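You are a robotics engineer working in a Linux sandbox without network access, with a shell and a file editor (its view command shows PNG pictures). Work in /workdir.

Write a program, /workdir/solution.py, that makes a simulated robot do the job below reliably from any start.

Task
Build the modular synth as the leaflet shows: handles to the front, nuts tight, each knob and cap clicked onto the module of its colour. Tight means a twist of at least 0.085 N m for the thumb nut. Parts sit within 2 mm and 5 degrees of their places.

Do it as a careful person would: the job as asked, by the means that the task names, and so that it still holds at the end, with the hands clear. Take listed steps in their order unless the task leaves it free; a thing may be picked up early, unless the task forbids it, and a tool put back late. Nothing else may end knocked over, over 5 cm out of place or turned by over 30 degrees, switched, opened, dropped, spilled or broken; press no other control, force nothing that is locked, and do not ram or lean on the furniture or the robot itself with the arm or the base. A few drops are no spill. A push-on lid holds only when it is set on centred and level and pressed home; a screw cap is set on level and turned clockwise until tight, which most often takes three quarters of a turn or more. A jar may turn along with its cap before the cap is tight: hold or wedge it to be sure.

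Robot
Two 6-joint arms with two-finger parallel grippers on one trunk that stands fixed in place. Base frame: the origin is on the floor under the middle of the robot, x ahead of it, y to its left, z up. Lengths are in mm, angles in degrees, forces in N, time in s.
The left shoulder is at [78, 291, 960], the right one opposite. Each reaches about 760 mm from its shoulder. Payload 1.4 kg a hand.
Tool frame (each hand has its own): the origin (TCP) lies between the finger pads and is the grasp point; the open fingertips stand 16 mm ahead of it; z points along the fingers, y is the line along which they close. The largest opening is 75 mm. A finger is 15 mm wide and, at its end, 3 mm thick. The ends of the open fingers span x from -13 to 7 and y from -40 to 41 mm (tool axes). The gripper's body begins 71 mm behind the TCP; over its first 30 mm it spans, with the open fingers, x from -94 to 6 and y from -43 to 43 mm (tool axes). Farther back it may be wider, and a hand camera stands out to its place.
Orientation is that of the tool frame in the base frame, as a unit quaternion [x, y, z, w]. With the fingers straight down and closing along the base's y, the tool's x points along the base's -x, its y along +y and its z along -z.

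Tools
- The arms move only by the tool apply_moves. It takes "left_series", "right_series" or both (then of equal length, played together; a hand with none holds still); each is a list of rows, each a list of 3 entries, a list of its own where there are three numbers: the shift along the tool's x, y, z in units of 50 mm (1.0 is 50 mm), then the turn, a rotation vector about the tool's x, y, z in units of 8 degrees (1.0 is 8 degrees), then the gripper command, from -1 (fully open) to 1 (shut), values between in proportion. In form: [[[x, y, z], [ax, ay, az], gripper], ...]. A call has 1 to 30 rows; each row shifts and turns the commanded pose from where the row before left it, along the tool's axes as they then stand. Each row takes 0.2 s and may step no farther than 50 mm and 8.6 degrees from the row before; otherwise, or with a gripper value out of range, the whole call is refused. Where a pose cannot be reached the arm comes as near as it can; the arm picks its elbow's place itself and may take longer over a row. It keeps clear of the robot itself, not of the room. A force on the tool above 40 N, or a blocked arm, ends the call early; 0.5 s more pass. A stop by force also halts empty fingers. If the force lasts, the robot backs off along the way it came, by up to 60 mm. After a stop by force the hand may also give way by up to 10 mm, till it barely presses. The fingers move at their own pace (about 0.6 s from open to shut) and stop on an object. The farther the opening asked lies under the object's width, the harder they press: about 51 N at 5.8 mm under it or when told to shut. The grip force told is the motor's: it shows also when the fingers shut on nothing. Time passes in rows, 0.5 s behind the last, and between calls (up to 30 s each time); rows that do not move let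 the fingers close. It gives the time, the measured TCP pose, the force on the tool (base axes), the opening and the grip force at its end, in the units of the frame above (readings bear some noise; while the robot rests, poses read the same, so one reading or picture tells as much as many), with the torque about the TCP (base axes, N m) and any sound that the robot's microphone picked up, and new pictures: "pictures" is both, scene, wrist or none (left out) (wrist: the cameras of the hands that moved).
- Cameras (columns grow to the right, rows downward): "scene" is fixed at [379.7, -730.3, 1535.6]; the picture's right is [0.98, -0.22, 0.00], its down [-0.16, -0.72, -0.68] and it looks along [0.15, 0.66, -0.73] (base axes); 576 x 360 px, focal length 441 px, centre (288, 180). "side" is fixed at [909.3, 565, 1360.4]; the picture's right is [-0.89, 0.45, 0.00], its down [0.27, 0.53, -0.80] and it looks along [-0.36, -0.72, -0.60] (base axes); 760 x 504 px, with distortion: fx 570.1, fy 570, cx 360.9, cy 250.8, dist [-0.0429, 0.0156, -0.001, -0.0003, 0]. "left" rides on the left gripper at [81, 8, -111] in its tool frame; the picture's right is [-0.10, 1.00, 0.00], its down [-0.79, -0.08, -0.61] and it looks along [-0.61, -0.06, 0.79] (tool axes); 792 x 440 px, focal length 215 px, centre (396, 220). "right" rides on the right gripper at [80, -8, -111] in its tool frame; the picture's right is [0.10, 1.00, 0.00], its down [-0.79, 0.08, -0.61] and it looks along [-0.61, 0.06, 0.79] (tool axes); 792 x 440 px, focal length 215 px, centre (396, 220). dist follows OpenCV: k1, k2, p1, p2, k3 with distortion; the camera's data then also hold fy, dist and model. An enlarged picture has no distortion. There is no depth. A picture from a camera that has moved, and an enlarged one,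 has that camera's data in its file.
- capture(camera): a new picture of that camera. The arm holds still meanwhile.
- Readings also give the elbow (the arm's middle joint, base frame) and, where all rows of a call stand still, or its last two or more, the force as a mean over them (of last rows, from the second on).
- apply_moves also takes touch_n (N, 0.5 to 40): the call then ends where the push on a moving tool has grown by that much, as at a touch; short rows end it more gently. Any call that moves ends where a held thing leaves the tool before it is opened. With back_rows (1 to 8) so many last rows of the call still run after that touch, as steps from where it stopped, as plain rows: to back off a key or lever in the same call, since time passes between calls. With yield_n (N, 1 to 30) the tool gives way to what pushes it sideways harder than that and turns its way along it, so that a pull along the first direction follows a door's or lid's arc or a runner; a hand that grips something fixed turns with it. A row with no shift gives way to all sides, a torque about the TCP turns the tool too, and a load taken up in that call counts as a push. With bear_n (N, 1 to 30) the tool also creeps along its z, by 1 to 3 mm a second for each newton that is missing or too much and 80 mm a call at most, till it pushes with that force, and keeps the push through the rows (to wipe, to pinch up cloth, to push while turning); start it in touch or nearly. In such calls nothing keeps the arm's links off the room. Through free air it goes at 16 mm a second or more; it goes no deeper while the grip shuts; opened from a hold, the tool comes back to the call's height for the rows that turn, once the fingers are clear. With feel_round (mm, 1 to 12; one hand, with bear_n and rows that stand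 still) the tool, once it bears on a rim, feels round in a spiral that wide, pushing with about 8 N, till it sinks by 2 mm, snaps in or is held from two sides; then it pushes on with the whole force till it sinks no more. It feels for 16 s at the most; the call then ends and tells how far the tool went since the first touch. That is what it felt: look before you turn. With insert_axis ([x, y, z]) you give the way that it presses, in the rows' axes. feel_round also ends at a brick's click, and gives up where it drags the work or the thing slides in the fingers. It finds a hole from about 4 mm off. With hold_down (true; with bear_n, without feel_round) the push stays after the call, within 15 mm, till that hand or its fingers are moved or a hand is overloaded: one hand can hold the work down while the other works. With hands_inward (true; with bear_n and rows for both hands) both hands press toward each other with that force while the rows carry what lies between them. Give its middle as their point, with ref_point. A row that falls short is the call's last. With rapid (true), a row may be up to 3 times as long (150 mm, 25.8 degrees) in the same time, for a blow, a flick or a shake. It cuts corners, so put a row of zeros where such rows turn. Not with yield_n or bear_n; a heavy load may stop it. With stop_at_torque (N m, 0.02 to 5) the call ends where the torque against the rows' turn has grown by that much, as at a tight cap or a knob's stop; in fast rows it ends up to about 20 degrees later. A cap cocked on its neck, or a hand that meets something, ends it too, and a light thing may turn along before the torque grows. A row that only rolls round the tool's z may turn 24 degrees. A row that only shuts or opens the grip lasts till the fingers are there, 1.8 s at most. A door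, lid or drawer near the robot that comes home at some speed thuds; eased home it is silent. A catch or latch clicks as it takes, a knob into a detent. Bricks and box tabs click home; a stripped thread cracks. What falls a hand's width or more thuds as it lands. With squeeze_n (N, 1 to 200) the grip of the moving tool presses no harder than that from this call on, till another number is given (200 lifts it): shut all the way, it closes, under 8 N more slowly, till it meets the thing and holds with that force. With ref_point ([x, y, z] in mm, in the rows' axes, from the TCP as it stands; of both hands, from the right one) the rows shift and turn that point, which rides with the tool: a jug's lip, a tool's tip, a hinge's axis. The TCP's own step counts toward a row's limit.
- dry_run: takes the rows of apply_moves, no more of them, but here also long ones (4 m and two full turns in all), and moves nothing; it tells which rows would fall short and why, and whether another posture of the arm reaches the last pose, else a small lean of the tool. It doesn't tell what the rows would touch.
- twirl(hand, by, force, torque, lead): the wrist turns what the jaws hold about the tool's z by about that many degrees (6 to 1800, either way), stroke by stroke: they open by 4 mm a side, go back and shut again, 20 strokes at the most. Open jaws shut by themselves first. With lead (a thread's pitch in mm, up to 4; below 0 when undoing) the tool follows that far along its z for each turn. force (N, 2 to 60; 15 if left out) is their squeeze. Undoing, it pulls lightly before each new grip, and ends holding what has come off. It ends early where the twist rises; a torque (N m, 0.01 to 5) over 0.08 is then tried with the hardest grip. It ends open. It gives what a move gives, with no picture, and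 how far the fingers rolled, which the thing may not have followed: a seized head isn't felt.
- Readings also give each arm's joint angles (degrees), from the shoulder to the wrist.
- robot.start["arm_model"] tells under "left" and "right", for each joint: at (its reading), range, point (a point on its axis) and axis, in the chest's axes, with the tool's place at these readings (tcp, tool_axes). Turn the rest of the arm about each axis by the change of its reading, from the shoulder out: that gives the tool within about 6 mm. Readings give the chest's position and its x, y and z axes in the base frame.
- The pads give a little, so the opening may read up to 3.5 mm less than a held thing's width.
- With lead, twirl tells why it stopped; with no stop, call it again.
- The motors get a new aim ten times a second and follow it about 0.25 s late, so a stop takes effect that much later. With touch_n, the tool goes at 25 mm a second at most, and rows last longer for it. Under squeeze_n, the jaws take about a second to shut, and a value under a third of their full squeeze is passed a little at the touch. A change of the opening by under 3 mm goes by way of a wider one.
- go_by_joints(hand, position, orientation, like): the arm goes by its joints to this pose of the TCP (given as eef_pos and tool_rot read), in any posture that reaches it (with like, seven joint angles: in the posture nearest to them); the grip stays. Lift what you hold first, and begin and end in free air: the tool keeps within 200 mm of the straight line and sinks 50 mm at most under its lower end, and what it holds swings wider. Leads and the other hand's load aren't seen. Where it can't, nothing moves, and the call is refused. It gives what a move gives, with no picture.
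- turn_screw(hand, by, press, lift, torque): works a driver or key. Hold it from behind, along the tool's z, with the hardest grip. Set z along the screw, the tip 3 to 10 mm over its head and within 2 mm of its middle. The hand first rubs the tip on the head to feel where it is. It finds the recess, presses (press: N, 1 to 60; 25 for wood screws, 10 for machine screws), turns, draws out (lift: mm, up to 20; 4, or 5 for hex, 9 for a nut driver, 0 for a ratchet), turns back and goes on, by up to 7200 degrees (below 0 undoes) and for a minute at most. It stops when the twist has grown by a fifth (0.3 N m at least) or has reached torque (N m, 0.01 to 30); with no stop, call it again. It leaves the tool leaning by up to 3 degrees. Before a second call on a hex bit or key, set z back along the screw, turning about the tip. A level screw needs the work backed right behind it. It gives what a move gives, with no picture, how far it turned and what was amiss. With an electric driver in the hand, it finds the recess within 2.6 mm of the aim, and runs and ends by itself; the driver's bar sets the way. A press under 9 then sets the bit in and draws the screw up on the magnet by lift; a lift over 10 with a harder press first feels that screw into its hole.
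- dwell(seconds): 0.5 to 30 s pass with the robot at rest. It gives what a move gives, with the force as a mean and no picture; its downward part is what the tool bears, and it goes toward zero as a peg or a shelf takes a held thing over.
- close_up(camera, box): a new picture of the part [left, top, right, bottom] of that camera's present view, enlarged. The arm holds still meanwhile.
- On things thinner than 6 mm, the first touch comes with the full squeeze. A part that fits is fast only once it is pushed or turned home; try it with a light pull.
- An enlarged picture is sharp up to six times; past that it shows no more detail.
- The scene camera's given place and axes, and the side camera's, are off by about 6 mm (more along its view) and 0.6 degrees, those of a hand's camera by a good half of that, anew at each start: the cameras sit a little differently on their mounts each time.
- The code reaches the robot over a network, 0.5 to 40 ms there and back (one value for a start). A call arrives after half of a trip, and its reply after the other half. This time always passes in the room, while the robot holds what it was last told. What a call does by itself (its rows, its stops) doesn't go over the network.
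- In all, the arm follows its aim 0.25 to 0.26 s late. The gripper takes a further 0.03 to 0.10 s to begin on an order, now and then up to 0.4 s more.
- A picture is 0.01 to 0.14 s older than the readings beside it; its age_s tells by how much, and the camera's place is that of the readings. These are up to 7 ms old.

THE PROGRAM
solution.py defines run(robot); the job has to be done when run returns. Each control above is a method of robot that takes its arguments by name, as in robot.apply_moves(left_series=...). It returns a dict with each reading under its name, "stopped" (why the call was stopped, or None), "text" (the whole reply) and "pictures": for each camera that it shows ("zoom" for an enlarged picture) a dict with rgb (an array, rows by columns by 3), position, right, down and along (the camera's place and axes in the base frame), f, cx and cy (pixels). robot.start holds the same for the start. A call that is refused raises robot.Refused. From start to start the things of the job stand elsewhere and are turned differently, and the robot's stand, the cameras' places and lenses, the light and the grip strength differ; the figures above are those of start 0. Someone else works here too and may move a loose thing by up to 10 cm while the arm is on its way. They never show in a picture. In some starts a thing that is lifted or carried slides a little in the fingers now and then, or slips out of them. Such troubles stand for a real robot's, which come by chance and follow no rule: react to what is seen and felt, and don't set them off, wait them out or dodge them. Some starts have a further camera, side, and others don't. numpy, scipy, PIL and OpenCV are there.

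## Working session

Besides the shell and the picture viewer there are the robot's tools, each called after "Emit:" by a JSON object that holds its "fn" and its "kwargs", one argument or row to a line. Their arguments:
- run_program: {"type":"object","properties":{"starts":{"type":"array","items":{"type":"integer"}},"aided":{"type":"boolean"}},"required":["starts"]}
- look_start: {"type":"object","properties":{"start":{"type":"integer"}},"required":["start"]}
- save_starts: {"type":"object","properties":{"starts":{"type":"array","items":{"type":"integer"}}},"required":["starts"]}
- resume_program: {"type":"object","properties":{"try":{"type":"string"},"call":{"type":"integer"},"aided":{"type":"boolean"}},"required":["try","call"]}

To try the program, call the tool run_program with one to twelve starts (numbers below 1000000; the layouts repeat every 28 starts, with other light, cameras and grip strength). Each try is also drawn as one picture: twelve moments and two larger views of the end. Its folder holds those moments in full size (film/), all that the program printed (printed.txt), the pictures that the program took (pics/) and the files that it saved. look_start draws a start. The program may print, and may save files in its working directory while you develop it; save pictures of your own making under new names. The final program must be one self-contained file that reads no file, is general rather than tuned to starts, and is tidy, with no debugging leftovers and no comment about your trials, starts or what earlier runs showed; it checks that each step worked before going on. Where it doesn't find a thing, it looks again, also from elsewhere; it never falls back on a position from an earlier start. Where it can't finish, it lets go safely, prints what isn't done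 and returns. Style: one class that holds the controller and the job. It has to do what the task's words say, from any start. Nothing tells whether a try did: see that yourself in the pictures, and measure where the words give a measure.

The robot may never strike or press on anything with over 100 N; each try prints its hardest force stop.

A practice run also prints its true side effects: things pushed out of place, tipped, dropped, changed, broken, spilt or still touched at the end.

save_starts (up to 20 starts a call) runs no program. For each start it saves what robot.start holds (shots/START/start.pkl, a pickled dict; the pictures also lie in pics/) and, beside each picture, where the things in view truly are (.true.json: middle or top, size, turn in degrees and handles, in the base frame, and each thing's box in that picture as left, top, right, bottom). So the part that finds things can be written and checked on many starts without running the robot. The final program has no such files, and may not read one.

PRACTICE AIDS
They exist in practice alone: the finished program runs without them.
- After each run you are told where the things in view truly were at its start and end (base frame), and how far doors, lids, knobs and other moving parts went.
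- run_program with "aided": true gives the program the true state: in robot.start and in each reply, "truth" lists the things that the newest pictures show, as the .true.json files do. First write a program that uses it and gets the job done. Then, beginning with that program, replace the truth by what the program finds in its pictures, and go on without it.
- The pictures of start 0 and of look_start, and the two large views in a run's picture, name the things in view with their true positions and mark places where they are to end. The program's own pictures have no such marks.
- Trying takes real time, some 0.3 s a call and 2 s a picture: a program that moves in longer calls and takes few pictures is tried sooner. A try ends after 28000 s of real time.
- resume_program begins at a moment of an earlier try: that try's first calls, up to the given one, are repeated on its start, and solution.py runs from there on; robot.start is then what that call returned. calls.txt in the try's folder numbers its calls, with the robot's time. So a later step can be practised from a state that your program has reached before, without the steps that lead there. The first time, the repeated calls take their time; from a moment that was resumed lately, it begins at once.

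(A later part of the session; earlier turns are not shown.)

```bash
cd /workdir && cat final.sh && ls src && awk 'length>120{print FILENAME": "FNR": "$0}' src/[a-w]_*.py
```

```text
#!/bin/bash
# the final build
cd /workdir; cat src/[a-w]_*.py > solution.py; printf '\n\ndef run(robot):\n    SynthBuilder(robot).build()\n' >> solution.py; python -c "import ast;ast.parse(open('solution.py').read())"
a_head.py
b_shapes.py
c_models.py
d_vision.py
debug.py
e_arm.py
f_maps.py
g_core.py
h_survey.py
i_plan.py
j_hands.py
k_job.py
src/b_shapes.py: 45:             points += [np.linspace(start, end, int(norm(end - start) / spacing) + 2) for start, end in ((a, b), (b, c), (c, a))]
src/b_shapes.py: 90:         (carry(pose, shape.points), shape.steps @ pose[:3, :3].T, shape.faces @ pose[:3, :3].T, shape.sharp, shape.paints)
src/c_models.py: 117:     **{f"{colour} knob": tipped(KINDS[f"{colour} knob"], [drum(0, 0, 4.1, -0.04, -0.02, "any")]) for colour in KNOB_COLOURS},
src/d_vision.py: 165:     starts = [start for yaw in yaws for start in likely_shifts(views[0], shape, guess @ level(yaw=yaw), reach, blockers)]
src/d_vision.py: 182:         fits += [refine([view], shape, pose, pose, trust, blockers, (5, 2, 1)) for pose in (rough, rough @ level(yaw=180))]
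src/e_arm.py: 39:     """Swing, shoulder, elbow, pitch, yaw and roll for tool poses; the tool falls short where the elbow is straightest."""
src/g_core.py: 136:         """The thing's pose in the camera's frame, how the unknowns change it, and its covariance as a picture shows it."""
src/g_core.py: 186:         others = [(other.shape, self.seen_from(arm, other), 2.5 if other is arm.held else -0.3) for other in self.known(*things)
src/g_core.py: 191:         """Fits the outline of a thing and the large parts on it, near where it is expected; most limits shift and turn."""
src/g_core.py: 313:             rows = [[(step[:3, 3] / 50).round(9).tolist(), (turn_of(step) / 8).round(9).tolist(), 1 - arm.opening / 37.5]
src/h_survey.py: 50:         view.wood = np.median(shades[seen & (abs(GRID[..., 0] - 520) < 110) & (red > green + 0.1) & (green > blue + 0.1)], 0)
src/h_survey.py: 62:         panels = seen & self.around_camera(arm, 200) & (self.heights_of(self.known()) > self.table.local[2, 3] + RAIL_TOP)
src/h_survey.py: 64:         return [spot + (RAIL_TOP + PANEL + 2) * UP for spot in seats + spots_in(shades, panels) if chart_at(panels, spot)]
src/h_survey.py: 162:                 if (fit.good and fit.share > (0.84 if spot[2] else 0.72) and tint_share(view, shades, kind, fit.pose) > 0.45
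src/i_plan.py: 29:         close = np.minimum(headroom(roomy, tools[reached], tips), headroom(roomy, tools[reached], cloud[cloud[:, 2] <= -50]) - 12)
src/i_plan.py: 41:                 cost[..., widths == width] = self.crowding(tools[:, :, widths == width], cost[..., widths == width], width, terrain)
src/i_plan.py: 57:         rests = (self.free_rests(thing, grown(self.covered(but=thing), 15))[:, None] @ thing.kind.spins).reshape(-1, 4, 4)
src/i_plan.py: 110:         places = np.array([frame((x, y, now[2, 3]), now[:3, :3]) for x in range(390, 600, 8) for y in range(-200, 201, 20)])
src/i_plan.py: 122:             clearing = sum(REGRIP * (1 if thing.kind.small else 2) for thing in self.standing_in(self.lane_to(places[index])))
src/j_hands.py: 101:         return [part for part in self.named(name) if self.placed(part) and all(part is not step.part for step in self.steps)]
src/j_hands.py: 107:             parts = [part for part in parts if part.parent.kind] or parts  # one that lies on the synth may be in the way
src/k_job.py: 91:                 return self.attach(part, step.host, level(*part.local[:2, 3], step.seat[2, 3], yaw_of(part.local)), SEATED)
src/k_job.py: 105:         """Looks whether a step's part is on its seat, twice as the arm may still creep; tells how far it is from home."""
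```

```bash
cd /workdir && sed -n 1,420p solution.py
```

```text
"""Builds the modular synth: power board, four modules, thumb nuts, knobs and slider caps.

The arms' readings are too rough for the fits, so each grasp and each fit is steered by the
hand camera, which measures the part and its place by matching their outlines to a model.
Lengths are in mm and angles in degrees; a pose is a 4 x 4 matrix.
"""
from functools import cache
from itertools import product
from types import SimpleNamespace as Record

import cv2
import numpy as np
from numpy.linalg import inv, norm
from scipy.spatial import ConvexHull
from scipy.spatial.transform import Rotation

# ---------------------------------------------------------------- poses

UP = np.array([0.0, 0.0, 1.0])


def rot(vector):
    return Rotation.from_rotvec(vector, degrees=True).as_matrix()


def turn_of(pose):
    return Rotation.from_matrix(pose[..., :3, :3]).as_rotvec(degrees=True)


def frame(place=(0, 0, 0), axes=np.eye(3)):
    pose = np.eye(4)
    pose[:3, :3], pose[:3, 3] = axes, place
    return pose


def level(x=0.0, y=0.0, z=0.0, yaw=0.0):
    return frame((x, y, z), rot((0, 0, yaw)))


def up(pose, height):
    return level(z=height) @ pose


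def yaw_of(pose):
    return np.degrees(np.arctan2(pose[1, 0] - pose[0, 1], pose[0, 0] + pose[1, 1]))


def wrap(angle, period=360):
    return (angle + period / 2) % period - period / 2


def carry(pose, points):
    """Points of a pose's frame in the outer frame, for one pose or many."""
    return np.asarray(points, float) @ pose[..., :3, :3].swapaxes(-1, -2) + pose[..., None, :3, 3]


def nudged(pose, step):
    """The pose shifted by step[:3] and turned about its own origin by step[3:], in outer axes."""
    return frame(pose[:3, 3] + step[:3], rot(step[3:]) @ pose[:3, :3])


def gap(goal, pose):
    """The step that nudges pose to goal."""
    return np.r_[goal[:3, 3] - pose[:3, 3], turn_of(goal[:3, :3] @ pose[:3, :3].T)]


def between(start, end, pace, turn):
    """Evenly spaced poses from just after start up to end."""
    step = gap(end, start)
    count = int(max(norm(step[:3]) / pace, norm(step[3:]) / turn)) + 1
    return [nudged(start, step * (k + 1) / count) for k in range(count)]


def both(axes):
    """Takes both halves of a nudge from the given axes to the outer ones."""
    return np.kron(np.eye(2), axes)


def turning(points, axes, place):
    """The nudges at a place by one degree about each of the axes through the points, as columns."""
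    return np.vstack([np.radians(np.cross(axes, place - points)).T, axes.T])


# ---------------------------------------------------------------- shapes

def convex(corners, paint=None, sharp=False):
    """A solid. Its paint says how its outline shows, if at all; a sharp one also shows the edges within its outline."""
    return Record(corners=np.array(corners, float), paint=paint, sharp=sharp)


def prism(rim, z0, z1, paint=None, sharp=False):
    return convex([(x, y, z) for x, y in rim for z in (z0, z1)], paint, sharp)


def box(x0, x1, y0, y1, z0, z1, paint=None):
    return prism(list(product((x0, x1), (y0, y1))), z0, z1, paint)


def ring(x, y, radius, sides=32):
    angles = np.arange(sides) * 2 * np.pi / sides
    return np.c_[x + radius * np.cos(angles), y + radius * np.sin(angles)]


def drum(x, y, radius, z0, z1, paint=None, sharp=False):
    return prism(ring(x, y, radius, 32 if radius > 4 else 16), z0, z1, paint, sharp)


def lathed(x, y, profile, paint=None, sides=32):
    return convex(np.vstack([np.c_[ring(x, y, r, sides), np.full(sides, z)] for r, z in profile]), paint)


def rounded_box(x0, x1, y0, y1, z0, z1, radius, paint=None):
    ends = np.sort([[x0, x1], [y0, y1], [z0, z1]])
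    core = np.array(list(product(*(ends + [radius, -radius]))))
    ways = np.array([way for way in product((-1, 0, 1), repeat=3) if any(way)])
    return convex((core[:, None] + radius * ways / norm(ways, axis=1)[:, None]).reshape(-1, 3), paint)


def moved(solids, pose):
    return [convex(carry(pose, solid.corners), solid.paint, solid.sharp) for solid in solids]


def cloud_of(solids, spacing):
    """Points spread over solids: along their edges, and twice as far apart across their faces."""
    points = []
    for solid in solids:
        for a, b, c in solid.corners[ConvexHull(solid.corners).simplices]:
            points += [np.linspace(start, end, int(norm(end - start) / spacing) + 2) for start, end in ((a, b), (b, c), (c, a))]
            points.append([(a + b + c) / 3])
    points = np.vstack(points)
    return points[np.unique(np.rint(points / spacing), axis=0, return_index=True)[1]]


def shape_of(solids, spacing=1.2):
    """Points along all edges of the solids, each with its edge's way and its two faces' normals."""
    rows, bodies = [], []
    for index, solid in enumerate(solids):
        hull = ConvexHull(solid.corners)
        if hull.volume > 0.1 * hull.area:
            middle = solid.corners.mean(0)
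            bodies.append((np.unique(hull.equations.round(5), axis=0), middle,
                           norm(solid.corners - middle, axis=1).max()))
        if solid.paint is None:
            continue
        normals = hull.equations[:, :3]
        for face, corner in product(range(len(normals)), range(3)):
            other = hull.neighbors[face, corner]
            if other > face and normals[face] @ normals[other] < 0.9999:
                a, b = solid.corners[np.delete(hull.simplices[face], corner)]
                count = max(1, round(norm(b - a) / spacing))
                rows += [np.r_[a + (b - a) * (k + 0.5) / count, (b - a) / count,
                               normals[face], normals[other], index] for k in range(count)]
    rows = np.reshape(rows, (-1, 13))
    for index, solid in enumerate(solids):
        planes = ConvexHull(solid.corners).equations
        alike = [k for k, other in enumerate(solids) if other.paint == solid.paint and k != index]
        seams = np.isin(rows[:, 12], alike) & ((rows[:, :3] @ planes[:, :3].T + planes[:, 3]).max(1) < 0.005)
        rows = rows[~seams]
    owner = rows[:, 12].astype(int)
    sharp = np.array([solid.sharp for solid in solids])[owner] & ((rows[:, 6:9] * rows[:, 9:12]).sum(1) < 0.5)
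    corners = np.vstack([solid.corners for solid in solids])
    return Record(solids=solids, bodies=bodies, corners=corners[ConvexHull(corners).vertices],
                  size=norm(corners[:, :2], axis=1).max(), points=rows[:, :3], steps=rows[:, 3:6],
                  faces=rows[:, 6:12].reshape(-1, 2, 3), sharp=sharp,
                  paints=np.array([str(solid.paint) for solid in solids])[owner])


def joined(parts):
    """One shape made of several, each given with its pose."""
    whole = Record(bodies=[(planes @ inv(pose), carry(pose, [middle])[0], radius)
                           for shape, pose in parts for planes, middle, radius in shape.bodies])
    whole.points, whole.steps, whole.faces, whole.sharp, whole.paints = map(np.concatenate, zip(*(
        (carry(pose, shape.points), shape.steps @ pose[:3, :3].T, shape.faces @ pose[:3, :3].T, shape.sharp, shape.paints)
        for shape, pose in parts)))
    return whole


def hidden(shape, eye, points, margin=0.0):
    """Which points a shape hides from the eye, all in the shape's frame."""
    rays = eye - points
    lengths = norm(rays, axis=1)
    rays = rays / lengths[:, None]
    result = np.zeros(len(points), bool)
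    for planes, middle, radius in shape.bodies:
        offsets = middle - points
        aside = (offsets ** 2).sum(1) - (offsets * rays).sum(1) ** 2
        near = np.flatnonzero(~result & (aside < (radius + abs(margin)) ** 2))
        if len(near):
            heights = points[near] @ planes[:, :3].T + planes[:, 3] - margin
            slopes = rays[near] @ planes[:, :3].T + 1e-12
            enter = np.where(slopes < 0, -heights / slopes, 0.0).max(1)
            leave = np.where(slopes > 0, -heights / slopes, np.inf).min(1)
            result[near] = np.minimum(leave, lengths[near]) > np.maximum(enter, 0) + 0.05
    return result


# ---------------------------------------------------------------- the kit
# A thing's frame lies in the middle of its underside, with x to the synth's rear and y to its left.

RAIL_TOP, PANEL_TOP, PANEL = 52.0, 26.6, 2.1
SLOTS = dict(red=76.3, blue=25.43, yellow=-25.43, white=-76.3)
KNOB_COLOURS = ("red", "blue", "yellow")
SHAFTS, LEVERS = ((26, 0), (-12, 0)), ((24, 11), (-8, -11))
LETTERING = np.array([(-72.5, y, z) for y in np.arange(37, 89, 0.7) for z in range(24, 33)])


def case_solids():
    solids = [box(-70, 70, -102.25, 102.25, 6.88, 6.9, "blue"), box(-70, 70, -104, 104, 4, 6.3),
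              box(-72, -71.98, -104, 104, 3.8, 51.95, "any")]
    for s, stud in ((-1, 5.95), (1, 9.15)):
        profile = [(1.8, RAIL_TOP + 0.2), (1.8, RAIL_TOP + stud - 1), (1, RAIL_TOP + stud)]
        solids += [box(s * 55.3, s * 68, -102.2, 102.2, RAIL_TOP, RAIL_TOP + 0.02, "light"),
                   box(s * 55.7, s * 68, -103, 103, 44, 51.6), box(s * 68, s * 71.5, -103, 103, 4, 51.3),
                   rounded_box(-74.2, 74.2, s * 102.3, s * 114.3, 0.2, 54.35, 2, "any"),
                   drum(0, s * 80.2, 4.92, 10.8, 10.82, "any"), drum(0, s * 80.2, 2, 11, 17.4)]
        solids += [lathed(s * 61.25, y, profile, "any", 16) for y in SLOTS.values()]
    return solids


def board_solids():
    solids = [box(-20, 20, -90, 90, 0.6, 1.6, "green"), box(-14, 14, -11, 11, 1.6, 13.6)]
    for s in (-1, 1):
        solids += [drum(0, s * 80, 2.8, 1.6, 1.62, "any")]
        solids += [box(-4.4, 4.4, s * y, s * (y + 23.7), 2, 8.9, "dark") for y in (18.15, 46.1)]
    return solids + [box(-13.9, 13.9, y - 0.9, y + 0.9, 14.4, 14.42, "light") for y in range(-10, 11, 5)]


def module_solids(colour):
    solids = [prism(list(product((-66.23, 66.23), (-24.9, 24.9))), -1.53, 0, colour, sharp=True),
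              box(-51, 51, -22, 22, -PANEL_TOP, -2), rounded_box(-52.9, -41.1, -6.95, 6.95, 0.2, 20.05, 1.2, "any")]
    for s in (-1, 1):
        solids += [drum(s * 61.25, 0, 2.66, 0, 0.02, "any"), drum(-35.95, s * 15.96, 3.94, 0, 2.18, "any", sharp=True),
                   drum(-35.95, s * 15.96, 1.65, 2.16, 2.18, "dark")]
    if colour in KNOB_COLOURS:
        solids += [lathed(x, y, [(2.97, 2.1), (2.97, 12), (2.1, 13)], "any") for x, y in SHAFTS]
    else:
        for x, y in LEVERS:
            solids += [box(-19.93, 35.8, y - 0.93, y + 0.93, 0.42, 0.44, "dark"),
                       rounded_box(x - 4.93, x + 4.93, y - 2.9, y + 2.9, 0, 2, 0.4, "dark"),
                       box(x - 2.35, x + 2.35, y - 0.75, y + 0.75, 2.1, 10.8, "any")]
    return moved(solids, level(z=PANEL_TOP))


def knob_solids(colour):
    return [lathed(0, 0, [(9.58, 0), (9.55, 15), (9.3, 15.6), (8.6, 15.95)], colour),
            drum(0, 0, 6.46, 16.13, 16.15, "any")]


def nut_solids():
    return [drum(0, 0, 7.58, 3.1, 14, "any", sharp=True), drum(0, 0, 2.27, 14.03, 14.05, "any"), drum(0, 0, 4.8, 0, 3)]


def cap_solids():
    return [rounded_box(-9.97, 9.97, -6.53, 6.53, 0, 13.7, 1.25, "any"),
            box(-0.69, 0.69, -5.5, 5.5, 13.76, 13.78, "dark")]


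def tool_at(place, heading=0.0, lean=0.0):
    """A tool pose with the fingers down, leaning so that they point out along the heading."""
    return frame(place, rot((0, 0, heading)) @ rot((0, 180 - lean, 0)))


PAD = np.array([1.0, 0.0, 8.0])  # where the fingertips hold a thing, in the tool's frame


def kind_of(solids, tint, face, holds, symmetry=1, entry=0.0, leans=range(-8, 49, 4)):
    """A kind of thing.

    Seen from above it has a face (length, breadth, height) of a tint. A hold is (place, heading, width).
    It looks the same at so many turns as its symmetry says, and meets its seat at the entry height.
    """
    shape = shape_of(solids, 1.2 if face[0] > 30 else 0.5)
    low, high = shape.corners.min(0), shape.corners.max(0)
    grips = [Record(pose=tool_at(place, heading, lean) @ frame(-PAD), width=width)
             for place, heading, width in holds for lean in leans]
    return Record(shape=shape, tint=tint, face=face, small=face[0] < 30, round=symmetry > 2, grips=grips, entry=entry,
                  cloud=np.array(list(product(*(np.linspace(a, b, int(2 + (b - a) / 15)) for a, b in zip(low, high))))),
                  spins=np.array([level(yaw=-360 * k / symmetry) for k in range(symmetry)]), axis=UP, righting=None)


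def standing(solids, axes):
    """The pose in which solids, turned to these axes, stand over the origin, and their extent there."""
    corners = np.vstack([solid.corners for solid in solids]) @ axes.T
    return frame(np.ptp(corners, axis=0) * [-0.5, -0.5, 0] - corners.min(0), axes), np.ptp(corners, axis=0)


def tipped(kind, underside):
    """The kinds for a small part that lies on a side or on its top; a turn about y takes its axis towards upright."""
    solids, kinds = [*kind.shape.solids, *underside], []
    for pitch, yaw, symmetry in ((-180, 90, len(kind.spins)), (-90, 90, 1), (-90, 0, 1))[:3 - kind.round]:
        pose, extent = standing(solids, rot((0, pitch, 0)) @ rot((0, 0, yaw)))
        holds = [((0, 0, 11), heading, extent[0 if heading % 180 else 1]) for heading in range(0, 360 // symmetry, 90)]
        lying = kind_of(moved(solids, pose), kind.tint, extent, holds, symmetry, leans=range(-36, 45, 8))
        lying.axis, lying.righting = pose[:3, 2], standing(lying.shape.solids, rot((0, 78, 0)))[0]
        kinds.append(lying)
    return kinds


CASE_HOLDS = [hold for s, end in product((-1, 1), repeat=2) for hold in (
    ((31 * end, 108.7 * s, 45), 90 + 90 * end, 12), ((63.4 * s, 48 * end, 45), -90 * end, 17))]
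HANDLE_HOLDS = [((-47, 0, PANEL_TOP + 13), 90 * k, 12 if k % 2 else 14) for k in range(4)]
KINDS = {
    "board": kind_of(board_solids(), "green", (40, 180, 2), [((0, 0, 12), 90, 28)], 2, 6.6),
    **{f"{colour} module": kind_of(module_solids(colour), colour, (132, 50, PANEL_TOP), HANDLE_HOLDS, 1, 9.4)
       for colour in SLOTS},
    "case": kind_of(case_solids(), "dark", (110, 205, RAIL_TOP), CASE_HOLDS),
    **{f"{colour} knob": kind_of(knob_solids(colour), colour, (19, 19, 16), [((0, 0, 11.5), 0, 19)], 24, 10.5)
       for colour in KNOB_COLOURS},
    "cap": kind_of(cap_solids(), "white", (20, 13, 14), [((0, 0, 11), 0, 13), ((0, 0, 11), 90, 20)], 2, 8.8),
    "nut": kind_of(nut_solids(), "metal", (15, 15, 14), [((0, 0, 11.5), 0, 15)], 24, 7.3),
}
TIPPED = {
    **{f"{colour} knob": tipped(KINDS[f"{colour} knob"], [drum(0, 0, 4.1, -0.04, -0.02, "any")]) for colour in KNOB_COLOURS},
    "cap": tipped(KINDS["cap"], [box(-3.3, 3.3, -1.7, 1.7, -0.04, -0.02, "dark")]),
    "nut": tipped(KINDS["nut"], [drum(0, 0, 4.95, 0, 3.05, "any", sharp=True), drum(0, 0, 2.8, -0.04, -0.02, "any")]),
}

# The leaflet's steps: the kind of part, what it goes on, and its seat there.
LEAFLET = [
    ("board", "case", level(z=11)),
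    *((f"{colour} module", "case", level(0, y, RAIL_TOP + PANEL - PANEL_TOP)) for colour, y in SLOTS.items()),
    *(("nut", "case", level(61.25, SLOTS[colour], RAIL_TOP + PANEL)) for colour in ("red", "white", "blue", "yellow")),
    *((f"{colour} knob", f"{colour} module", level(x, y, PANEL_TOP + 2)) for colour in KNOB_COLOURS for x, y in SHAFTS),
    *(("cap", "white module", level(x, y, PANEL_TOP + 2)) for x, y in LEVERS),
]


# ---------------------------------------------------------------- outlines in pictures

def view_of(picture):
    return Record(rgb=picture["rgb"], smooth=cv2.GaussianBlur(picture["rgb"].astype(np.float32), (0, 0), 0.7),
                  f=picture["f"], centre=np.array([picture["cx"], picture["cy"]]) - 0.5,
                  size=np.array(picture["rgb"].shape[1::-1]))


def pixels(view, points):
    """Where points of the camera's frame show, as column and row of the picture's array."""
    return points[..., :2] / np.maximum(points[..., 2:], 1.0) * view.f + view.centre


def in_view(view, points, border=3):
    places = pixels(view, points)
    return (points[..., 2] > 20) & (places > border).all(-1) & (places < view.size - 1 - border).all(-1)


def unblocked(points, blockers):
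    """Which points of the camera's frame lie behind none of the blockers, each (shape, pose, margin)."""
    free = np.ones(len(points), bool)
    for shape, pose, margin in blockers:
        free[free] = ~hidden(shape, inv(pose)[:3, 3], carry(inv(pose), points[free]), margin)
    return free


def sample(image, places):
    places = places.astype(np.float32)
    return cv2.remap(image, places[..., 0], places[..., 1], cv2.INTER_LINEAR, borderMode=cv2.BORDER_REPLICATE)


def likeness(rgb, paint):
    """A measure that is higher on the paint than on what is usually next to it."""
    r, g, b = np.moveaxis(np.log(rgb + 12.0), -1, 0)
    if paint == "red":
        return 1.3 * r - 1.8 * g + 0.5 * b
    if paint == "blue":
        return b - r
    if paint == "yellow":
        return 1.3 * g - b
    if paint == "green":
        return g - r
    if paint == "white":
        return b
    return (r + g + b) / (-3 if paint == "dark" else 3)


def outline(view, shape, pose, blockers):
    """The visible points of a shape's outline at a pose in the camera's frame, with inward normals."""
    eye = inv(pose)[:3, 3]
    facing = np.einsum("nij,nj->ni", shape.faces, eye - shape.points) > 0
    index = np.flatnonzero(facing.any(1) & (shape.sharp | ~facing.all(1)))
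    index = index[in_view(view, carry(pose, shape.points[index]))]
    index = index[~hidden(shape, eye, shape.points[index], -0.05)]
    index = index[unblocked(carry(pose, shape.points[index]), blockers)]
    points = shape.points[index]
    places = pixels(view, carry(pose, points))
    ways = (pixels(view, carry(pose, points + 0.01 * shape.steps[index])) - places) / 0.01
    lengths = norm(ways, axis=1) + 1e-9
    normals = ways[:, ::-1] * [1, -1] / lengths[:, None]
    inward = pixels(view, carry(pose, points - 0.01 * shape.faces[index].sum(1))) - places
    normals *= np.where((normals * inward).sum(1) < 0, -1, 1)[:, None]
    return Record(points=points, places=places, normals=normals, weights=np.minimum(lengths / 4, 1.5),
                  paints=np.where(facing[index].all(1), "any", shape.paints[index]))


def edge_strengths(image, line, reach):
    """For each outline point, how much each offset along its normal looks like its edge."""
    offsets = np.arange(-reach - 2, reach + 3)
    places = line.places[:, None] + offsets[:, None] * line.normals[:, None]
    along = (line.normals[:, ::-1] * [1, -1])[:, None]
    colours = sum(sample(image, places + k * along) for k in (-1.2, 0, 1.2)) / 3
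    steps = norm(colours[:, 3:-1] - colours[:, 1:-3], axis=2)
    strength = steps / (steps + 6 + 0.12 * colours[:, 2:-2].mean(2))
    for paint in set(line.paints) - {"any"}:
        chosen = line.paints == paint
        measure = likeness(colours[chosen], paint)
        full = 0.25 if paint in ("red", "blue", "yellow", "green") else 0.08
        strength[chosen] *= np.clip((measure[:, 4:] - measure[:, :-4]) / full, 0, 1)
    return steps, strength


def edge_candidates(image, line, reach):
    """The offsets, to a fraction of a pixel, and the scores of the edges near each outline point."""
    steps, strength = edge_strengths(image, line, reach + 1)
    before, here, after = steps[:, :-2], steps[:, 1:-1], steps[:, 2:]
    fraction = np.clip((after - before) / (2 * np.maximum(2 * here - before - after, 1e-6)), -0.5, 0.5)
    scores = np.where((here >= before) & (here > after), strength[:, 1:-1], 0.0)
    return np.arange(-reach, reach + 1) + fraction, np.where(scores > 0.25, scores, 0.0)


def misses(view, line, pose):
    """How far the pose has taken each outline point along its normal, and that by each nudge."""
```

```bash
cd /workdir && cp solution.py tmp/solution_before_wrap.py && sed -n 420,900p solution.py
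```

```text
    """How far the pose has taken each outline point along its normal, and that by each nudge."""
    arms = line.points @ pose[:3, :3].T
    points = arms + pose[:3, 3]
    depth = points[:, 2:]
    push = view.f / depth * np.c_[line.normals, -(line.normals * points[:, :2] / depth).sum(1)]
    gone = ((pixels(view, points) - line.places) * line.normals).sum(1)
    return gone, np.c_[push, np.radians(np.cross(arms, push))]


def refine(views, shape, pose, guess, trust, blockers=(), widths=(8, 4, 2, 1)):
    """Pulls a pose onto the edges in views from one camera place; trust weighs the gap from guess."""
    fit = Record(pose=pose, share=0.0, seen=0.0, trust=trust, marks=[])
    for width in widths:
        lines = [(view, outline(view, shape, fit.pose, blockers)) for view in views]
        found = [(view, line, *edge_candidates(view.smooth, line, int(2.5 * width) + 1))
                 for view, line in lines if len(line.points)]
        if not found:
            return fit
        for sigma in width * np.array([1.0, 0.8, 0.65]):
            fit.trust, pull, fit.marks = trust.copy(), trust @ gap(guess, fit.pose), []
            for view, line, offsets, scores in found:
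                gone, slopes = misses(view, line, fit.pose)
                apart = offsets - gone[:, None]
                votes = scores ** 2 * np.exp(-0.5 * (apart / (1.5 * sigma)) ** 2)
                best = np.arange(len(gone)), votes.argmax(1)
                weights = votes[best] * line.weights / (2 * max(sigma, 1.0))
                fit.trust += slopes.T @ (slopes * weights[:, None])
                pull += slopes.T @ (weights * apart[best])
                close = abs(apart[best]) < np.maximum(1.3, 0.3 * norm(slopes[:, :3], axis=1))
                fit.marks.append((view, line, offsets[best], (scores[best] > 0) & close))
            fit.pose = nudged(fit.pose, np.linalg.solve(fit.trust, pull))
    return scored(fit)


def scored(fit, ignored=()):
    """Notes how much of a fit's outline lies on edges, leaving out some paints."""
    weights = [(line.weights * ~np.isin(line.paints, ignored), hit) for _, line, _, hit in fit.marks]
    fit.seen = sum(weight[hit].sum() for weight, hit in weights)
    fit.share = fit.seen / (3 + sum(weight.sum() for weight, _ in weights))
    return fit


def likely_shifts(view, shape, pose, reach, blockers=(), count=3):
    """The best slides of the outline over a shrunken picture, up to reach mm, as (score, pose, pixel size)."""
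    line = outline(view, shape, pose, blockers)
    if len(line.points) < 8:
        return []
    middle = carry(pose, line.points).mean(0)
    span = reach * view.f / middle[2]
    shrink = max(float(np.clip(min(span / 12, np.ptp(line.places, axis=0).max() / 24), 1, 4)), span / 70)
    small = cv2.GaussianBlur(cv2.resize(view.smooth, None, fx=1 / shrink, fy=1 / shrink,
                                        interpolation=cv2.INTER_AREA), (0, 0), 0.8)
    steps = np.arange(-int(span / shrink) - 1, int(span / shrink) + 2)
    shifts = np.stack(np.meshgrid(steps, steps), -1).reshape(-1, 2)
    total = np.cumsum(line.weights)
    chosen = np.unique(np.searchsorted(total, np.linspace(0, total[-1], 160, endpoint=False)))
    scores = np.zeros(len(shifts))
    for paint in set(line.paints[chosen]):
        index = chosen[line.paints[chosen] == paint]
        measure = likeness(small, paint)
        places = ((line.places[index] + 0.5) / shrink - 0.5)[:, None] + shifts
        rise = sample(measure, places + line.normals[index, None]) - sample(measure, places - line.normals[index, None])
        rise = abs(rise) if paint == "any" else np.maximum(rise, 0)
        scores += (rise / (rise + 0.15)).sum(0) / len(chosen)
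    grid = scores.reshape(len(steps), -1)
    peaks = np.flatnonzero((grid >= cv2.dilate(grid, np.ones((5, 5)))).ravel())
    return [(scores[k], nudged(pose, np.r_[shifts[k] * shrink * middle[2] / view.f, 0, 0, 0, 0]), shrink)
            for k in peaks[np.argsort(-scores[peaks])[:count]]]


def locate(views, shape, guess, trust, reach, yaws, blockers):
    """The best fit of a shape within reach mm of a guess; the first view is the widest."""
    starts = [start for yaw in yaws for start in likely_shifts(views[0], shape, guess @ level(yaw=yaw), reach, blockers)]
    starts = sorted(starts, key=lambda start: -start[0])[:3 + len(yaws) // 8]
    fits = [refine(views[:1], shape, pose, guess, trust, blockers, (3 * size + 2, 1.5 * size + 1, 2, 1.3))
            for score, pose, size in starts if score > 0.7 * starts[0][0]]
    fits = [refine(views, shape, best_fit(fits).pose, guess, trust, blockers, (3, 1.5, 1))] if fits else []
    if not fits or fits[0].share < 0.88:
        fits.append(refine(views, shape, guess, guess, trust, blockers, (8, 5, 3, 1.5, 1)))
    return best_fit(fits)


def locate_askew(view, shape, guess, trust, hand, blockers):
    """The likeliest pose of a plate-like shape near a guess, at any tilt and either way round."""
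    plate, fits = shape_of(shape.solids[:1], 2), []
    middle = frame(plate.corners.mean(0))
    for tilt in product((0, -30, 30), (0, -22, 22), (0,)):
        start = guess @ middle @ frame(axes=rot(tilt)) @ inv(middle)
        rough = refine([view], plate, start, start, trust, hand, (24, 16, 10, 6, 3)).pose
        fits += [refine([view], shape, pose, pose, trust, blockers, (5, 2, 1)) for pose in (rough, rough @ level(yaw=180))]
    return best_fit(fits).pose


def best_fit(fits):
    return max(fits, key=lambda fit: fit.share * np.sqrt(fit.seen))


# ---------------------------------------------------------------- the arm and the hand

SIDE = dict(left=1, right=-1)
ARM_FOOT = np.array([60.0, 300.0, 0.0])
SHOULDER, UPPER_ARM, FOREARM, FOREARM_KINK, WRIST_LINK = 20.0, 264.0, 252.24, 13.76, 74.0
WRIST = np.array([-44.0, 0.0, -166.3])
FINGERS_DOWN = rot((0, 180, 0))
LOWEST_JOINTS = np.array([-140, -80, 24, -80, -75, -112])
HIGHEST_JOINTS = np.array([140, 112, 165, 83, 75, 112])
STIFFNESS = np.array([7.9, 8.4, 7.0, 0.26, 0.26, 0.17])  # N m for each degree that a joint trails its aim
PLAY = np.array([0.12, 0, 0, 0, 0.05, 0.03])  # between a motor and its link
DEAD_BAND = np.array([0.07, 0.3, 0.27, 0.7, 0.5, 0.6]) + PLAY  # by which friction keeps a link behind its aim
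WOBBLE = np.array([0.9, 0.9, 0.9, 0.22, 0.22, 0.22])  # the tool's error that no joint offset explains
TOUCH = 4.5  # the least upward force that friction doesn't explain

FINGER = np.array([[6.9, 0, 13.7], [7.2, 2.75, 14.3], [-1, 1.8, 16], [-3.3, 0, 13.7],
                   [9.3, 0.25, -6.7], [7.5, 7.65, -13.7], [-14.6, 3.1, -8.2], [-11.9, 0, 5.1],
                   [5.5, 1.3, -45.1], [7.5, 20.65, -44.8], [-40, 6, -45], [-43.6, 0, -41.8],
                   [6, 2, -72], [6, 30, -72], [-80, 30, -72], [-80, 2, -72]])
FINGERS = {side: shape_of([convex(FINGER[k:k + 8] * [1, side, 1], "dark" if k < 8 else None) for k in (0, 4, 8)])
           for side in (1, -1)}
PALM = shape_of([box(-94, 7, -45, 45, -105, -70), box(-82, -6, -38, 38, -270, -105)])
CAMERA_HOUSING = box(66, 98, -26, 26, -135, -100)
SPARE = 18  # by how much the fingers open wider than what they are to take


def finger_solids(opening):
    return [solid for side, finger in FINGERS.items() for solid in moved(finger.solids, level(y=side * opening / 2))]


@cache
def hand_cloud(opening):
    """Points spread through the hand, and along its camera's sight of what lies between the fingers."""
    sight = np.linspace([[1, -6, 6], [1, 6, 6]], [[81, -8, -111], [81, 8, -111]], 20).reshape(-1, 3)
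    return np.vstack([cloud_of(finger_solids(opening), 5), cloud_of([*PALM.solids, CAMERA_HOUSING], 16), sight])


def joints_of(poses, straightest=FOREARM_KINK):
    """Swing, shoulder, elbow, pitch, yaw and roll for tool poses; the tool falls short where the elbow is straightest."""
    wrist = poses[..., :3, 3] + poses[..., :3, :3] @ WRIST
    swing = np.arctan2(wrist[..., 1], wrist[..., 0])
    rest = Rotation.from_rotvec(-swing[..., None] * UP).as_matrix() @ poses[..., :3, :3] @ FINGERS_DOWN
    pitch = np.arctan2(rest[..., 0, 2], rest[..., 2, 2])
    yaw = -np.arcsin(np.clip(rest[..., 1, 2], -1, 1))
    roll = np.arctan2(rest[..., 1, 0], rest[..., 1, 1])
    out = np.hypot(wrist[..., 0], wrist[..., 1]) - SHOULDER + WRIST_LINK * np.sin(pitch)
    high = wrist[..., 2] + WRIST_LINK * np.cos(pitch)
    bend = np.arccos(np.clip((out ** 2 + high ** 2 - UPPER_ARM ** 2 - FOREARM ** 2) / (2 * UPPER_ARM * FOREARM), -1, 1))
    bend = np.maximum(bend, np.radians(straightest - FOREARM_KINK))
    shoulder = np.arctan2(out, high) - np.arctan2(FOREARM * np.sin(bend), UPPER_ARM + FOREARM * np.cos(bend))
    elbow = bend + np.radians(FOREARM_KINK)
    return np.degrees(np.stack([swing, shoulder, elbow, np.pi + pitch - shoulder - elbow, yaw, roll], -1))


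def links_of(joints):
    """A point and the axis of each joint, and the tool's pose."""
    steps = (((0, 0, 0), 2), ((SHOULDER, 0, 0), 1), ((0, 0, UPPER_ARM), 1), ((0, 0, FOREARM), 1),
             ((0, 0, -WRIST_LINK), 0), ((0, 0, 0), 2))
    pose, points, axes = np.eye(4), [], []
    for (offset, axis), angle in zip(steps, joints + np.array([0, 0, -FOREARM_KINK, FOREARM_KINK - 180, 0, 0])):
        pose = pose @ frame(offset, rot(angle * np.eye(3)[axis]))
        points.append(pose[:3, 3])
        axes.append(pose[:3, axis])
    return np.array(points), np.array(axes), pose @ frame(axes=FINGERS_DOWN) @ frame(-WRIST)


def rows_for(start, end, rapid):
    """In how many rows the joints may go from start to end; a nearly straight arm sags if it's bent fast."""
    step = gap(links_of(end)[2], links_of(start)[2])
    stretch = np.ptp(1 / np.sin(np.radians(np.maximum([start[2], end[2]], 20) - FOREARM_KINK) / 2))
    return int(max(norm(step[:3]) / 45, norm(step[3:]) / (20 if rapid else 8.2), stretch / 0.25)) + 1


def lead_to_press(joints):
    """How far the motors' aims must lead the joints for each newton that the tool is to press down with."""
    points, axes, tool = links_of(joints)
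    return np.cross(axes, tool[:3, 3] - points) @ -UP / 1000 / STIFFNESS


# ---------------------------------------------------------------- maps of the table

CELL = 2.0
CORNER = np.array([100.0, -640.0])
GRID = np.stack(np.meshgrid(CORNER[0] + CELL * np.arange(390), CORNER[1] + CELL * np.arange(640), 0.0,
                            indexing="ij"), -1)[:, :, 0]
LAYERS = (0, 15, 30, 50, 75, 110, 160)
TRUNK = np.where(GRID[..., 0] < 180, 250.0, 0.0).astype(np.float32)  # the room that the robot itself takes


def disc(radius):
    steps = CELL * np.arange(-int(radius / CELL), int(radius / CELL) + 1)
    return (np.hypot(steps, steps[:, None]) <= radius).astype(np.uint8)


def grown(chart, radius):
    return cv2.dilate(chart.astype(np.float32), disc(radius)).astype(chart.dtype)


def without_specks(chart, radius):
    return cv2.morphologyEx(chart.astype(np.float32), cv2.MORPH_OPEN, disc(radius)).astype(chart.dtype)


def fill(chart, points, value):
    """Sets the cells under the convex hull of some points."""
    hull = cv2.convexHull(np.round((points[:, 1::-1] - CORNER[::-1]) / CELL * 16).astype(np.int32))
    return cv2.fillConvexPoly(chart, hull, value, shift=4)


def footprint(points):
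    return fill(np.zeros(GRID.shape[:2], np.uint8), points, 1) > 0


def chart_at(chart, points):
    cells = np.clip(np.rint((points[..., :2] - CORNER) / CELL), 0, np.array(chart.shape) - 1).astype(np.int32)
    return chart[cells[..., 0], cells[..., 1]]


def headroom(terrain, poses, cloud):
    """For each pose, the least height of a cloud of points over a chart of heights."""
    parts = (carry(part, cloud) for part in np.array_split(poses, len(poses) // 200 + 1))
    return np.concatenate([(points[..., 2] - chart_at(terrain, points)).min(-1) for points in parts])


def tinted(shades, tint):
    """Where shades, the logarithms of colours less those of the table's wood, show a tint."""
    red, green, blue = np.moveaxis(shades, -1, 0)
    redness, yellowness = red - green, green - blue
    return {"wood": (abs(redness) < 0.11) & (abs(yellowness + 0.06) < 0.2) & (abs(green + 0.25) < 0.6),
            "red": (redness > 0.35) & (red > -0.9),
            "yellow": (yellowness > 0.3) & (redness < 0.15),
            "blue": (yellowness < -0.6) & (redness < -0.35),
            "green": (redness < -0.5) & (yellowness > -0.3),
            "white": (blue > 0.5) & (red > -0.05) & (redness > -0.4),
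            "metal": (abs(redness + 0.15) < 0.25) & (abs(yellowness + 0.25) < 0.37),
            "dark": (red < -0.5) & (abs(redness + 0.12) < 0.42)}[tint]


def top_rim(kind):
    length, breadth, height = kind.face
    return np.c_[ring(0, 0, 0.42) * [length, breadth], np.full(32, height)]


def tint_share(view, shades, kind, pose):
    """How much of the rim of a small part's top, at a pose in the camera's frame, has its tint."""
    return tinted(sample(shades, pixels(view, carry(pose, top_rim(kind)))[None]), kind.tint).mean()


def peaks_of(chart, least, count):
    """The rows and columns of the highest points of a chart that stand apart."""
    chart, peaks = chart.copy(), []
    while chart.max() > least and len(peaks) < count:
        peaks.append(np.unravel_index(chart.argmax(), chart.shape))
        chart[norm(GRID - GRID[peaks[-1]], axis=2) < 22] = least
    return peaks


def patches_in(mask, length, breadth):
    """Poses on the table at which a mask is likely to hold a rectangle of this size."""
    reach = int(np.hypot(length, breadth) / 2 / CELL) + 8
    offsets = CELL * np.stack(np.mgrid[-reach:reach + 1, -reach:reach + 1], -1)
    yaws, scores = range(-90, 90, 5), []
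    for yaw in yaws:
        beyond = (abs(offsets @ level(yaw=yaw)[:2, :2]) - [length / 2, breadth / 2]).max(-1)
        core, rim = beyond < 0, abs(beyond - 7) < 5
        scores.append(cv2.filter2D(mask.astype(np.float32), -1, core / core.sum() - rim / rim.sum()))
    turns = np.argmax(scores, 0)
    return [level(*GRID[peak], yaws[turns[peak]]) for peak in peaks_of(np.max(scores, 0), 0.4, 3)]


def behind_edge(woodiness):
    """The cells behind the table's front edge: the line that has the most wood behind it and the least in front."""
    lines = []
    for slope in np.arange(-0.25, 0.25, 0.01):
        depth = GRID[..., 0] - slope * GRID[..., 1]
        sums = np.histogram(depth, 150, (180, 480), weights=woodiness)[0].cumsum()
        scores = sums[16:] - 2 * sums[8:-8] + sums[:-16]
        lines.append((scores.max(), slope, 198 + 2 * scores.argmax()))
    _, slope, edge = max(lines)
    return GRID[..., 0] - slope * GRID[..., 1] > edge


def spots_in(shades, free):
    """Places where something of a small part's size stands out from a view from above."""
    around = cv2.medianBlur(np.clip(128 + 50 * shades, 0, 255).astype(np.uint8), 27) / 50 - 128 / 50
    red, green, blue = np.moveaxis(shades - around, -1, 0)
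    contrast = np.sqrt(green ** 2 + 9 * (red - green) ** 2 + 9 * (green - blue) ** 2)
    contrast = without_specks(cv2.GaussianBlur(np.minimum(contrast, 0.8), (0, 0), 0.7), 5)
    blobs = cv2.GaussianBlur(contrast, (0, 0), 2) - cv2.GaussianBlur(contrast, (0, 0), 8)
    return [GRID[peak] for peak in peaks_of(blobs * free, 0.12, 35)]


# ---------------------------------------------------------------- the job

# Tool poses of the left arm as x, y, z, heading and lean; the right arm mirrors them.
PARKED = (230, 360, 1000, 0, 15)
LOOKOUTS = [(360, 220, 950, 0, 2), (500, 200, 960, 0, 25), (460, 60, 920, -10, 22), (510, 360, 920, 10, 25),
            (330, 110, 900, -10, 10), (350, 380, 900, 10, 10), (300, 120, 920, -10, -2), (300, 380, 920, 10, -2)]

SLIDE = np.array([1, 1, 0, 0, 0, 0.6])  # how a thing on the table may move unseen
SLIP = np.array([0.6, 0.4, 1.2, 1, 2, 1])  # one in the fingers
LOOSE = np.array([1, 1, 1, 1.5, 1.5, 1])  # one that was let go on the synth
SEATED = np.array([0.5, 0.5, 0.15, 0.1, 0.1, 0.35])  # one that is home
ANYWHERE = np.array([100, 100, 0.2, 0.1, 0.1, 50])
FLAT = 0.02  # the steepest slope of a part that lies flat
TIGHT = 0.085  # N m: the least twist of a tight nut
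REGRIP = 5.0  # the cost of setting a part down on its way, on the scale of strain()


def insist(condition, trouble):
    if not condition:
        raise RuntimeError(trouble)


class SynthBuilder:
    """The controller and the job. A step that goes wrong raises RuntimeError and is then tried anew."""

    def __init__(self, robot):
        self.robot, self.reading, self.heard = robot, robot.start, ""
        self.nodes, self.spread = [], np.zeros((0, 0))
        self.table = self.add("table", None, level(z=robot.start["chest position"][2] - 220), [0, 0, 30, 0, 0, 0])
        self.lost = self.add("lost", self.table, np.eye(4), np.zeros(6))
        self.arms = [self.new_arm(hand) for hand in SIDE]
        self.kit = [self.add(name, None, np.eye(4), ANYWHERE) for name in ["case", *(step[0] for step in LEAFLET)]]
        self.case = self.kit[0]
        self.steps = [Record(name=name, host=self.named(host)[0], seat=seat, part=None, done=False)
                      for name, host, seat in LEAFLET]
        self.seen_free = np.zeros((len(LAYERS), *TRUNK.shape), bool)
        self.wood_votes, self.clutter = 0 * TRUNK, 0 * TRUNK
        self.top = self.bare = self.lane = TRUNK < 0
        self.best_look_at_wall, self.bench, self.setbacks = 0.0, np.eye(4), []
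        self.chance = np.random.default_rng(0)

    # ------------------------------------------------------------ what is where
    # Arms, cameras and things form a tree of poses, and one Kalman filter holds the doubt about them all.
    # A thing's parent is the table, a tool or what it is mounted on; one that isn't found has none.
    # One that is no longer seen hangs under "lost", so that the arms still keep clear of its last place.

    def add(self, name, parent, local, doubt):
        kind = KINDS.get(name)
        node = Record(slot=slice(len(self.spread), len(self.spread) + 6), name=name, kind=kind,
                      shape=kind and kind.shape, axis=UP)
        self.spread = np.pad(self.spread, (0, 6))
        self.nodes.append(node)
        self.attach(node, parent, local, doubt)
        return node

    def attach(self, node, parent, local, doubt):
        node.parent, node.local = parent, local
        self.spread[node.slot] = self.spread[:, node.slot] = 0
        self.loosen(node, doubt)

    def hand_over(self, thing, parent, doubt):
        self.attach(thing, parent, inv(self.where(parent)) @ self.where(thing), doubt)

    def loosen(self, node, doubt):
        """Adds doubt, given along and about the parent's axes; how a round thing is spun doesn't matter."""
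        axes = both(node.local[:3, :3].T)
        axes[5] *= not (node.kind and node.kind.round)
        self.spread[node.slot, node.slot] += axes * np.square(doubt) @ axes.T

    def new_arm(self, hand):
        picture = self.reading["pictures"][hand]
        axes = Rotation.from_matrix(np.c_[picture["right"], picture["down"], picture["along"]]).as_matrix()
        arm = Record(hand=hand, side=SIDE[hand], lens=view_of(picture), opening=75.0, held=None, parked=False)
        arm.foot = frame(self.reading["chest position"] + ARM_FOOT * [1, arm.side, 1])
        arm.aim = arm.angles = joints_of(inv(arm.foot) @ self.read_pose(arm))
        arm.base = self.add("base", None, arm.foot, [12, 12, 12, 0.5, 0.8, 0.5])
        arm.joints = self.add("joints", arm.base, np.eye(4), [0.6, 0.6, 0.6, 2.5, 2.5, 2])
        arm.joints.offsets, arm.joints.arm = np.zeros(6), arm
        arm.tool = self.add("tool", arm.joints, np.eye(4), WOBBLE)
        arm.camera = self.add("camera", arm.tool, inv(self.read_pose(arm)) @ frame(picture["position"], axes),
                              [3, 3, 4, 0.35, 0.35, 0.35])
        return arm

    def read_pose(self, arm):
        axes = Rotation.from_quat(self.reading[arm.hand + "_tool_rot"]).as_matrix()
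        return frame(self.reading[arm.hand + "_eef_pos"], axes)

    def named(self, name):
        return [thing for thing in self.kit if thing.name == name]

    def placed(self, thing):
        return not self.missing(thing) and (not thing.parent.kind or self.placed(thing.parent))

    def missing(self, thing):
        return not thing.parent or thing.parent is self.lost

    def known(self, *but):
        return [thing for thing in self.kit if self.placed(thing) and all(thing is not other for other in but)]

    def footing(self, thing):
        return thing if thing.parent is self.table else self.case

    def mounted(self, host):
        return [step.part for step in self.steps if step.done and step.host is host]

    def where(self, node):
        local = links_of(node.arm.angles + node.offsets)[2] if node.name == "joints" else node.local
        return self.where(node.parent) @ local if node.parent else local

    def slopes(self, node, place):
        """How each unknown nudges a place that rides on the node."""
        slopes = np.zeros((6, len(self.spread)))
        while node:
            if node.name == "joints":
                base = self.where(node.parent)
                points, axes, _ = links_of(node.arm.angles + node.offsets)
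                slopes[:, node.slot] = turning(carry(base, points), axes @ base[:3, :3].T, place)
            else:
                pose = self.where(node)
                slopes[:, node.slot] = np.c_[both(pose[:3, :3])[:, :3], turning(pose[:3, 3], pose[:3, :3].T, place)]
            node = node.parent
        return slopes

    def correct(self, steps):
        for node in self.nodes:
            step = steps[node.slot]
            if node.name == "joints":
                node.offsets = node.offsets + step
            else:
                node.local = node.local @ frame(step[:3], rot(step[3:]))

    def seen_from(self, arm, thing):
        return inv(self.where(arm.camera)) @ self.where(thing)

    def expect(self, arm, thing):
        """The thing's pose in the camera's frame, how the unknowns change it, and its covariance as a picture shows it."""
        guess, place = self.seen_from(arm, thing), self.where(thing)[:3, 3]
        slopes = both(self.where(arm.camera)[:3, :3].T) @ (self.slopes(thing, place) - self.slopes(arm.camera, place))
        length, breadth, _ = np.maximum(np.ptp(thing.shape.corners, axis=0), 30)
        ranging = 0.003 if thing.shape.size > 80 else 0.006
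        errors = np.c_[both(guess[:3, :3]) * [0.08, 0.08, 0.15, 25 / breadth, 25 / length, 15 / max(length, breadth)],
                       np.r_[ranging * guess[:3, 3], 0, 0, 0]]
        return guess, slopes, slopes @ self.spread @ slopes.T + errors @ errors.T

    def believe(self, arm, thing, fit):
        """Corrects all poses so that the camera sees the thing as it was fitted."""
        guess, slopes, spread = self.expect(arm, thing)
        gain = self.spread @ slopes.T @ inv(spread)
        noise = (np.eye(6) - slopes @ gain) @ gap(fit.pose, guess)
        for _ in range(3):
            surprise = gap(fit.pose, self.seen_from(arm, thing)) - noise
            self.correct(gain @ np.linalg.pinv(slopes @ gain, 0.02) @ surprise)
        self.spread -= gain @ (spread - inv(fit.trust)) @ gain.T
        self.spread = (self.spread + self.spread.T) / 2

    # ------------------------------------------------------------ measuring

    def close_up(self, arm, points, margin):
        """A close-up that frames points of the camera's frame, with a margin in mm."""
        points = (points[:, None] + margin * np.array([[1, 1, 0], [-1, -1, 0]])).reshape(-1, 3)
        places = np.clip(pixels(arm.lens, points), 0, arm.lens.size)
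        half = arm.lens.size / 2 / np.clip((arm.lens.size / (np.ptp(places, axis=0) + 1)).min(), 1.01, 6)
        middle = np.clip((places.min(0) + places.max(0)) / 2, half, arm.lens.size - half)
        reply = self.robot.close_up(camera=arm.hand, box=np.r_[middle - half, middle + half].tolist())
        return view_of(reply["pictures"]["zoom"])

    def views_of(self, arm, shape, pose, blockers, margin):
        """A close-up of the whole of a shape at a pose in the camera's frame, and of its halves if that is coarse."""
        points = outline(arm.lens, shape, pose, blockers).points
        if len(points) < 8:
            points = shape.points
        views = [self.close_up(arm, carry(pose, points), margin)]
        if views[0].f < 2.5 * arm.lens.f and margin < 12:
            length = points[:, np.ptp(points, axis=0).argmax()]
            half = length > (length.min() + length.max()) / 2
            views += [self.close_up(arm, carry(pose, part), 3) for part in (points[half], points[~half])]
        return views

    def hand_blockers(self, arm, margin):
        tool, half = self.seen_from(arm, arm.tool), self.width(arm) / 2
        return [(PALM, tool, margin)] + [(FINGERS[side], tool @ level(y=side * half), margin) for side in FINGERS]

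    def blockers(self, arm, things):
        """What may hide parts of some things from an arm's camera."""
        place = self.where(things[0])[:3, 3]
        others = [(other.shape, self.seen_from(arm, other), 2.5 if other is arm.held else -0.3) for other in self.known(*things)
                  if norm(self.where(other)[:3, 3] - place) < 60 + other.shape.size + things[0].shape.size]
        return others if things[0] is arm.tool else self.hand_blockers(arm, 0.8) + others

    def match(self, arm, thing, views=None, most=(60, 30)):
        """Fits the outline of a thing and the large parts on it, near where it is expected; most limits shift and turn."""
        guess, _, spread = self.expect(arm, thing)
        reach = min(2 + 3 * np.sqrt(np.diag(spread)[:2].max()), most[0])
```

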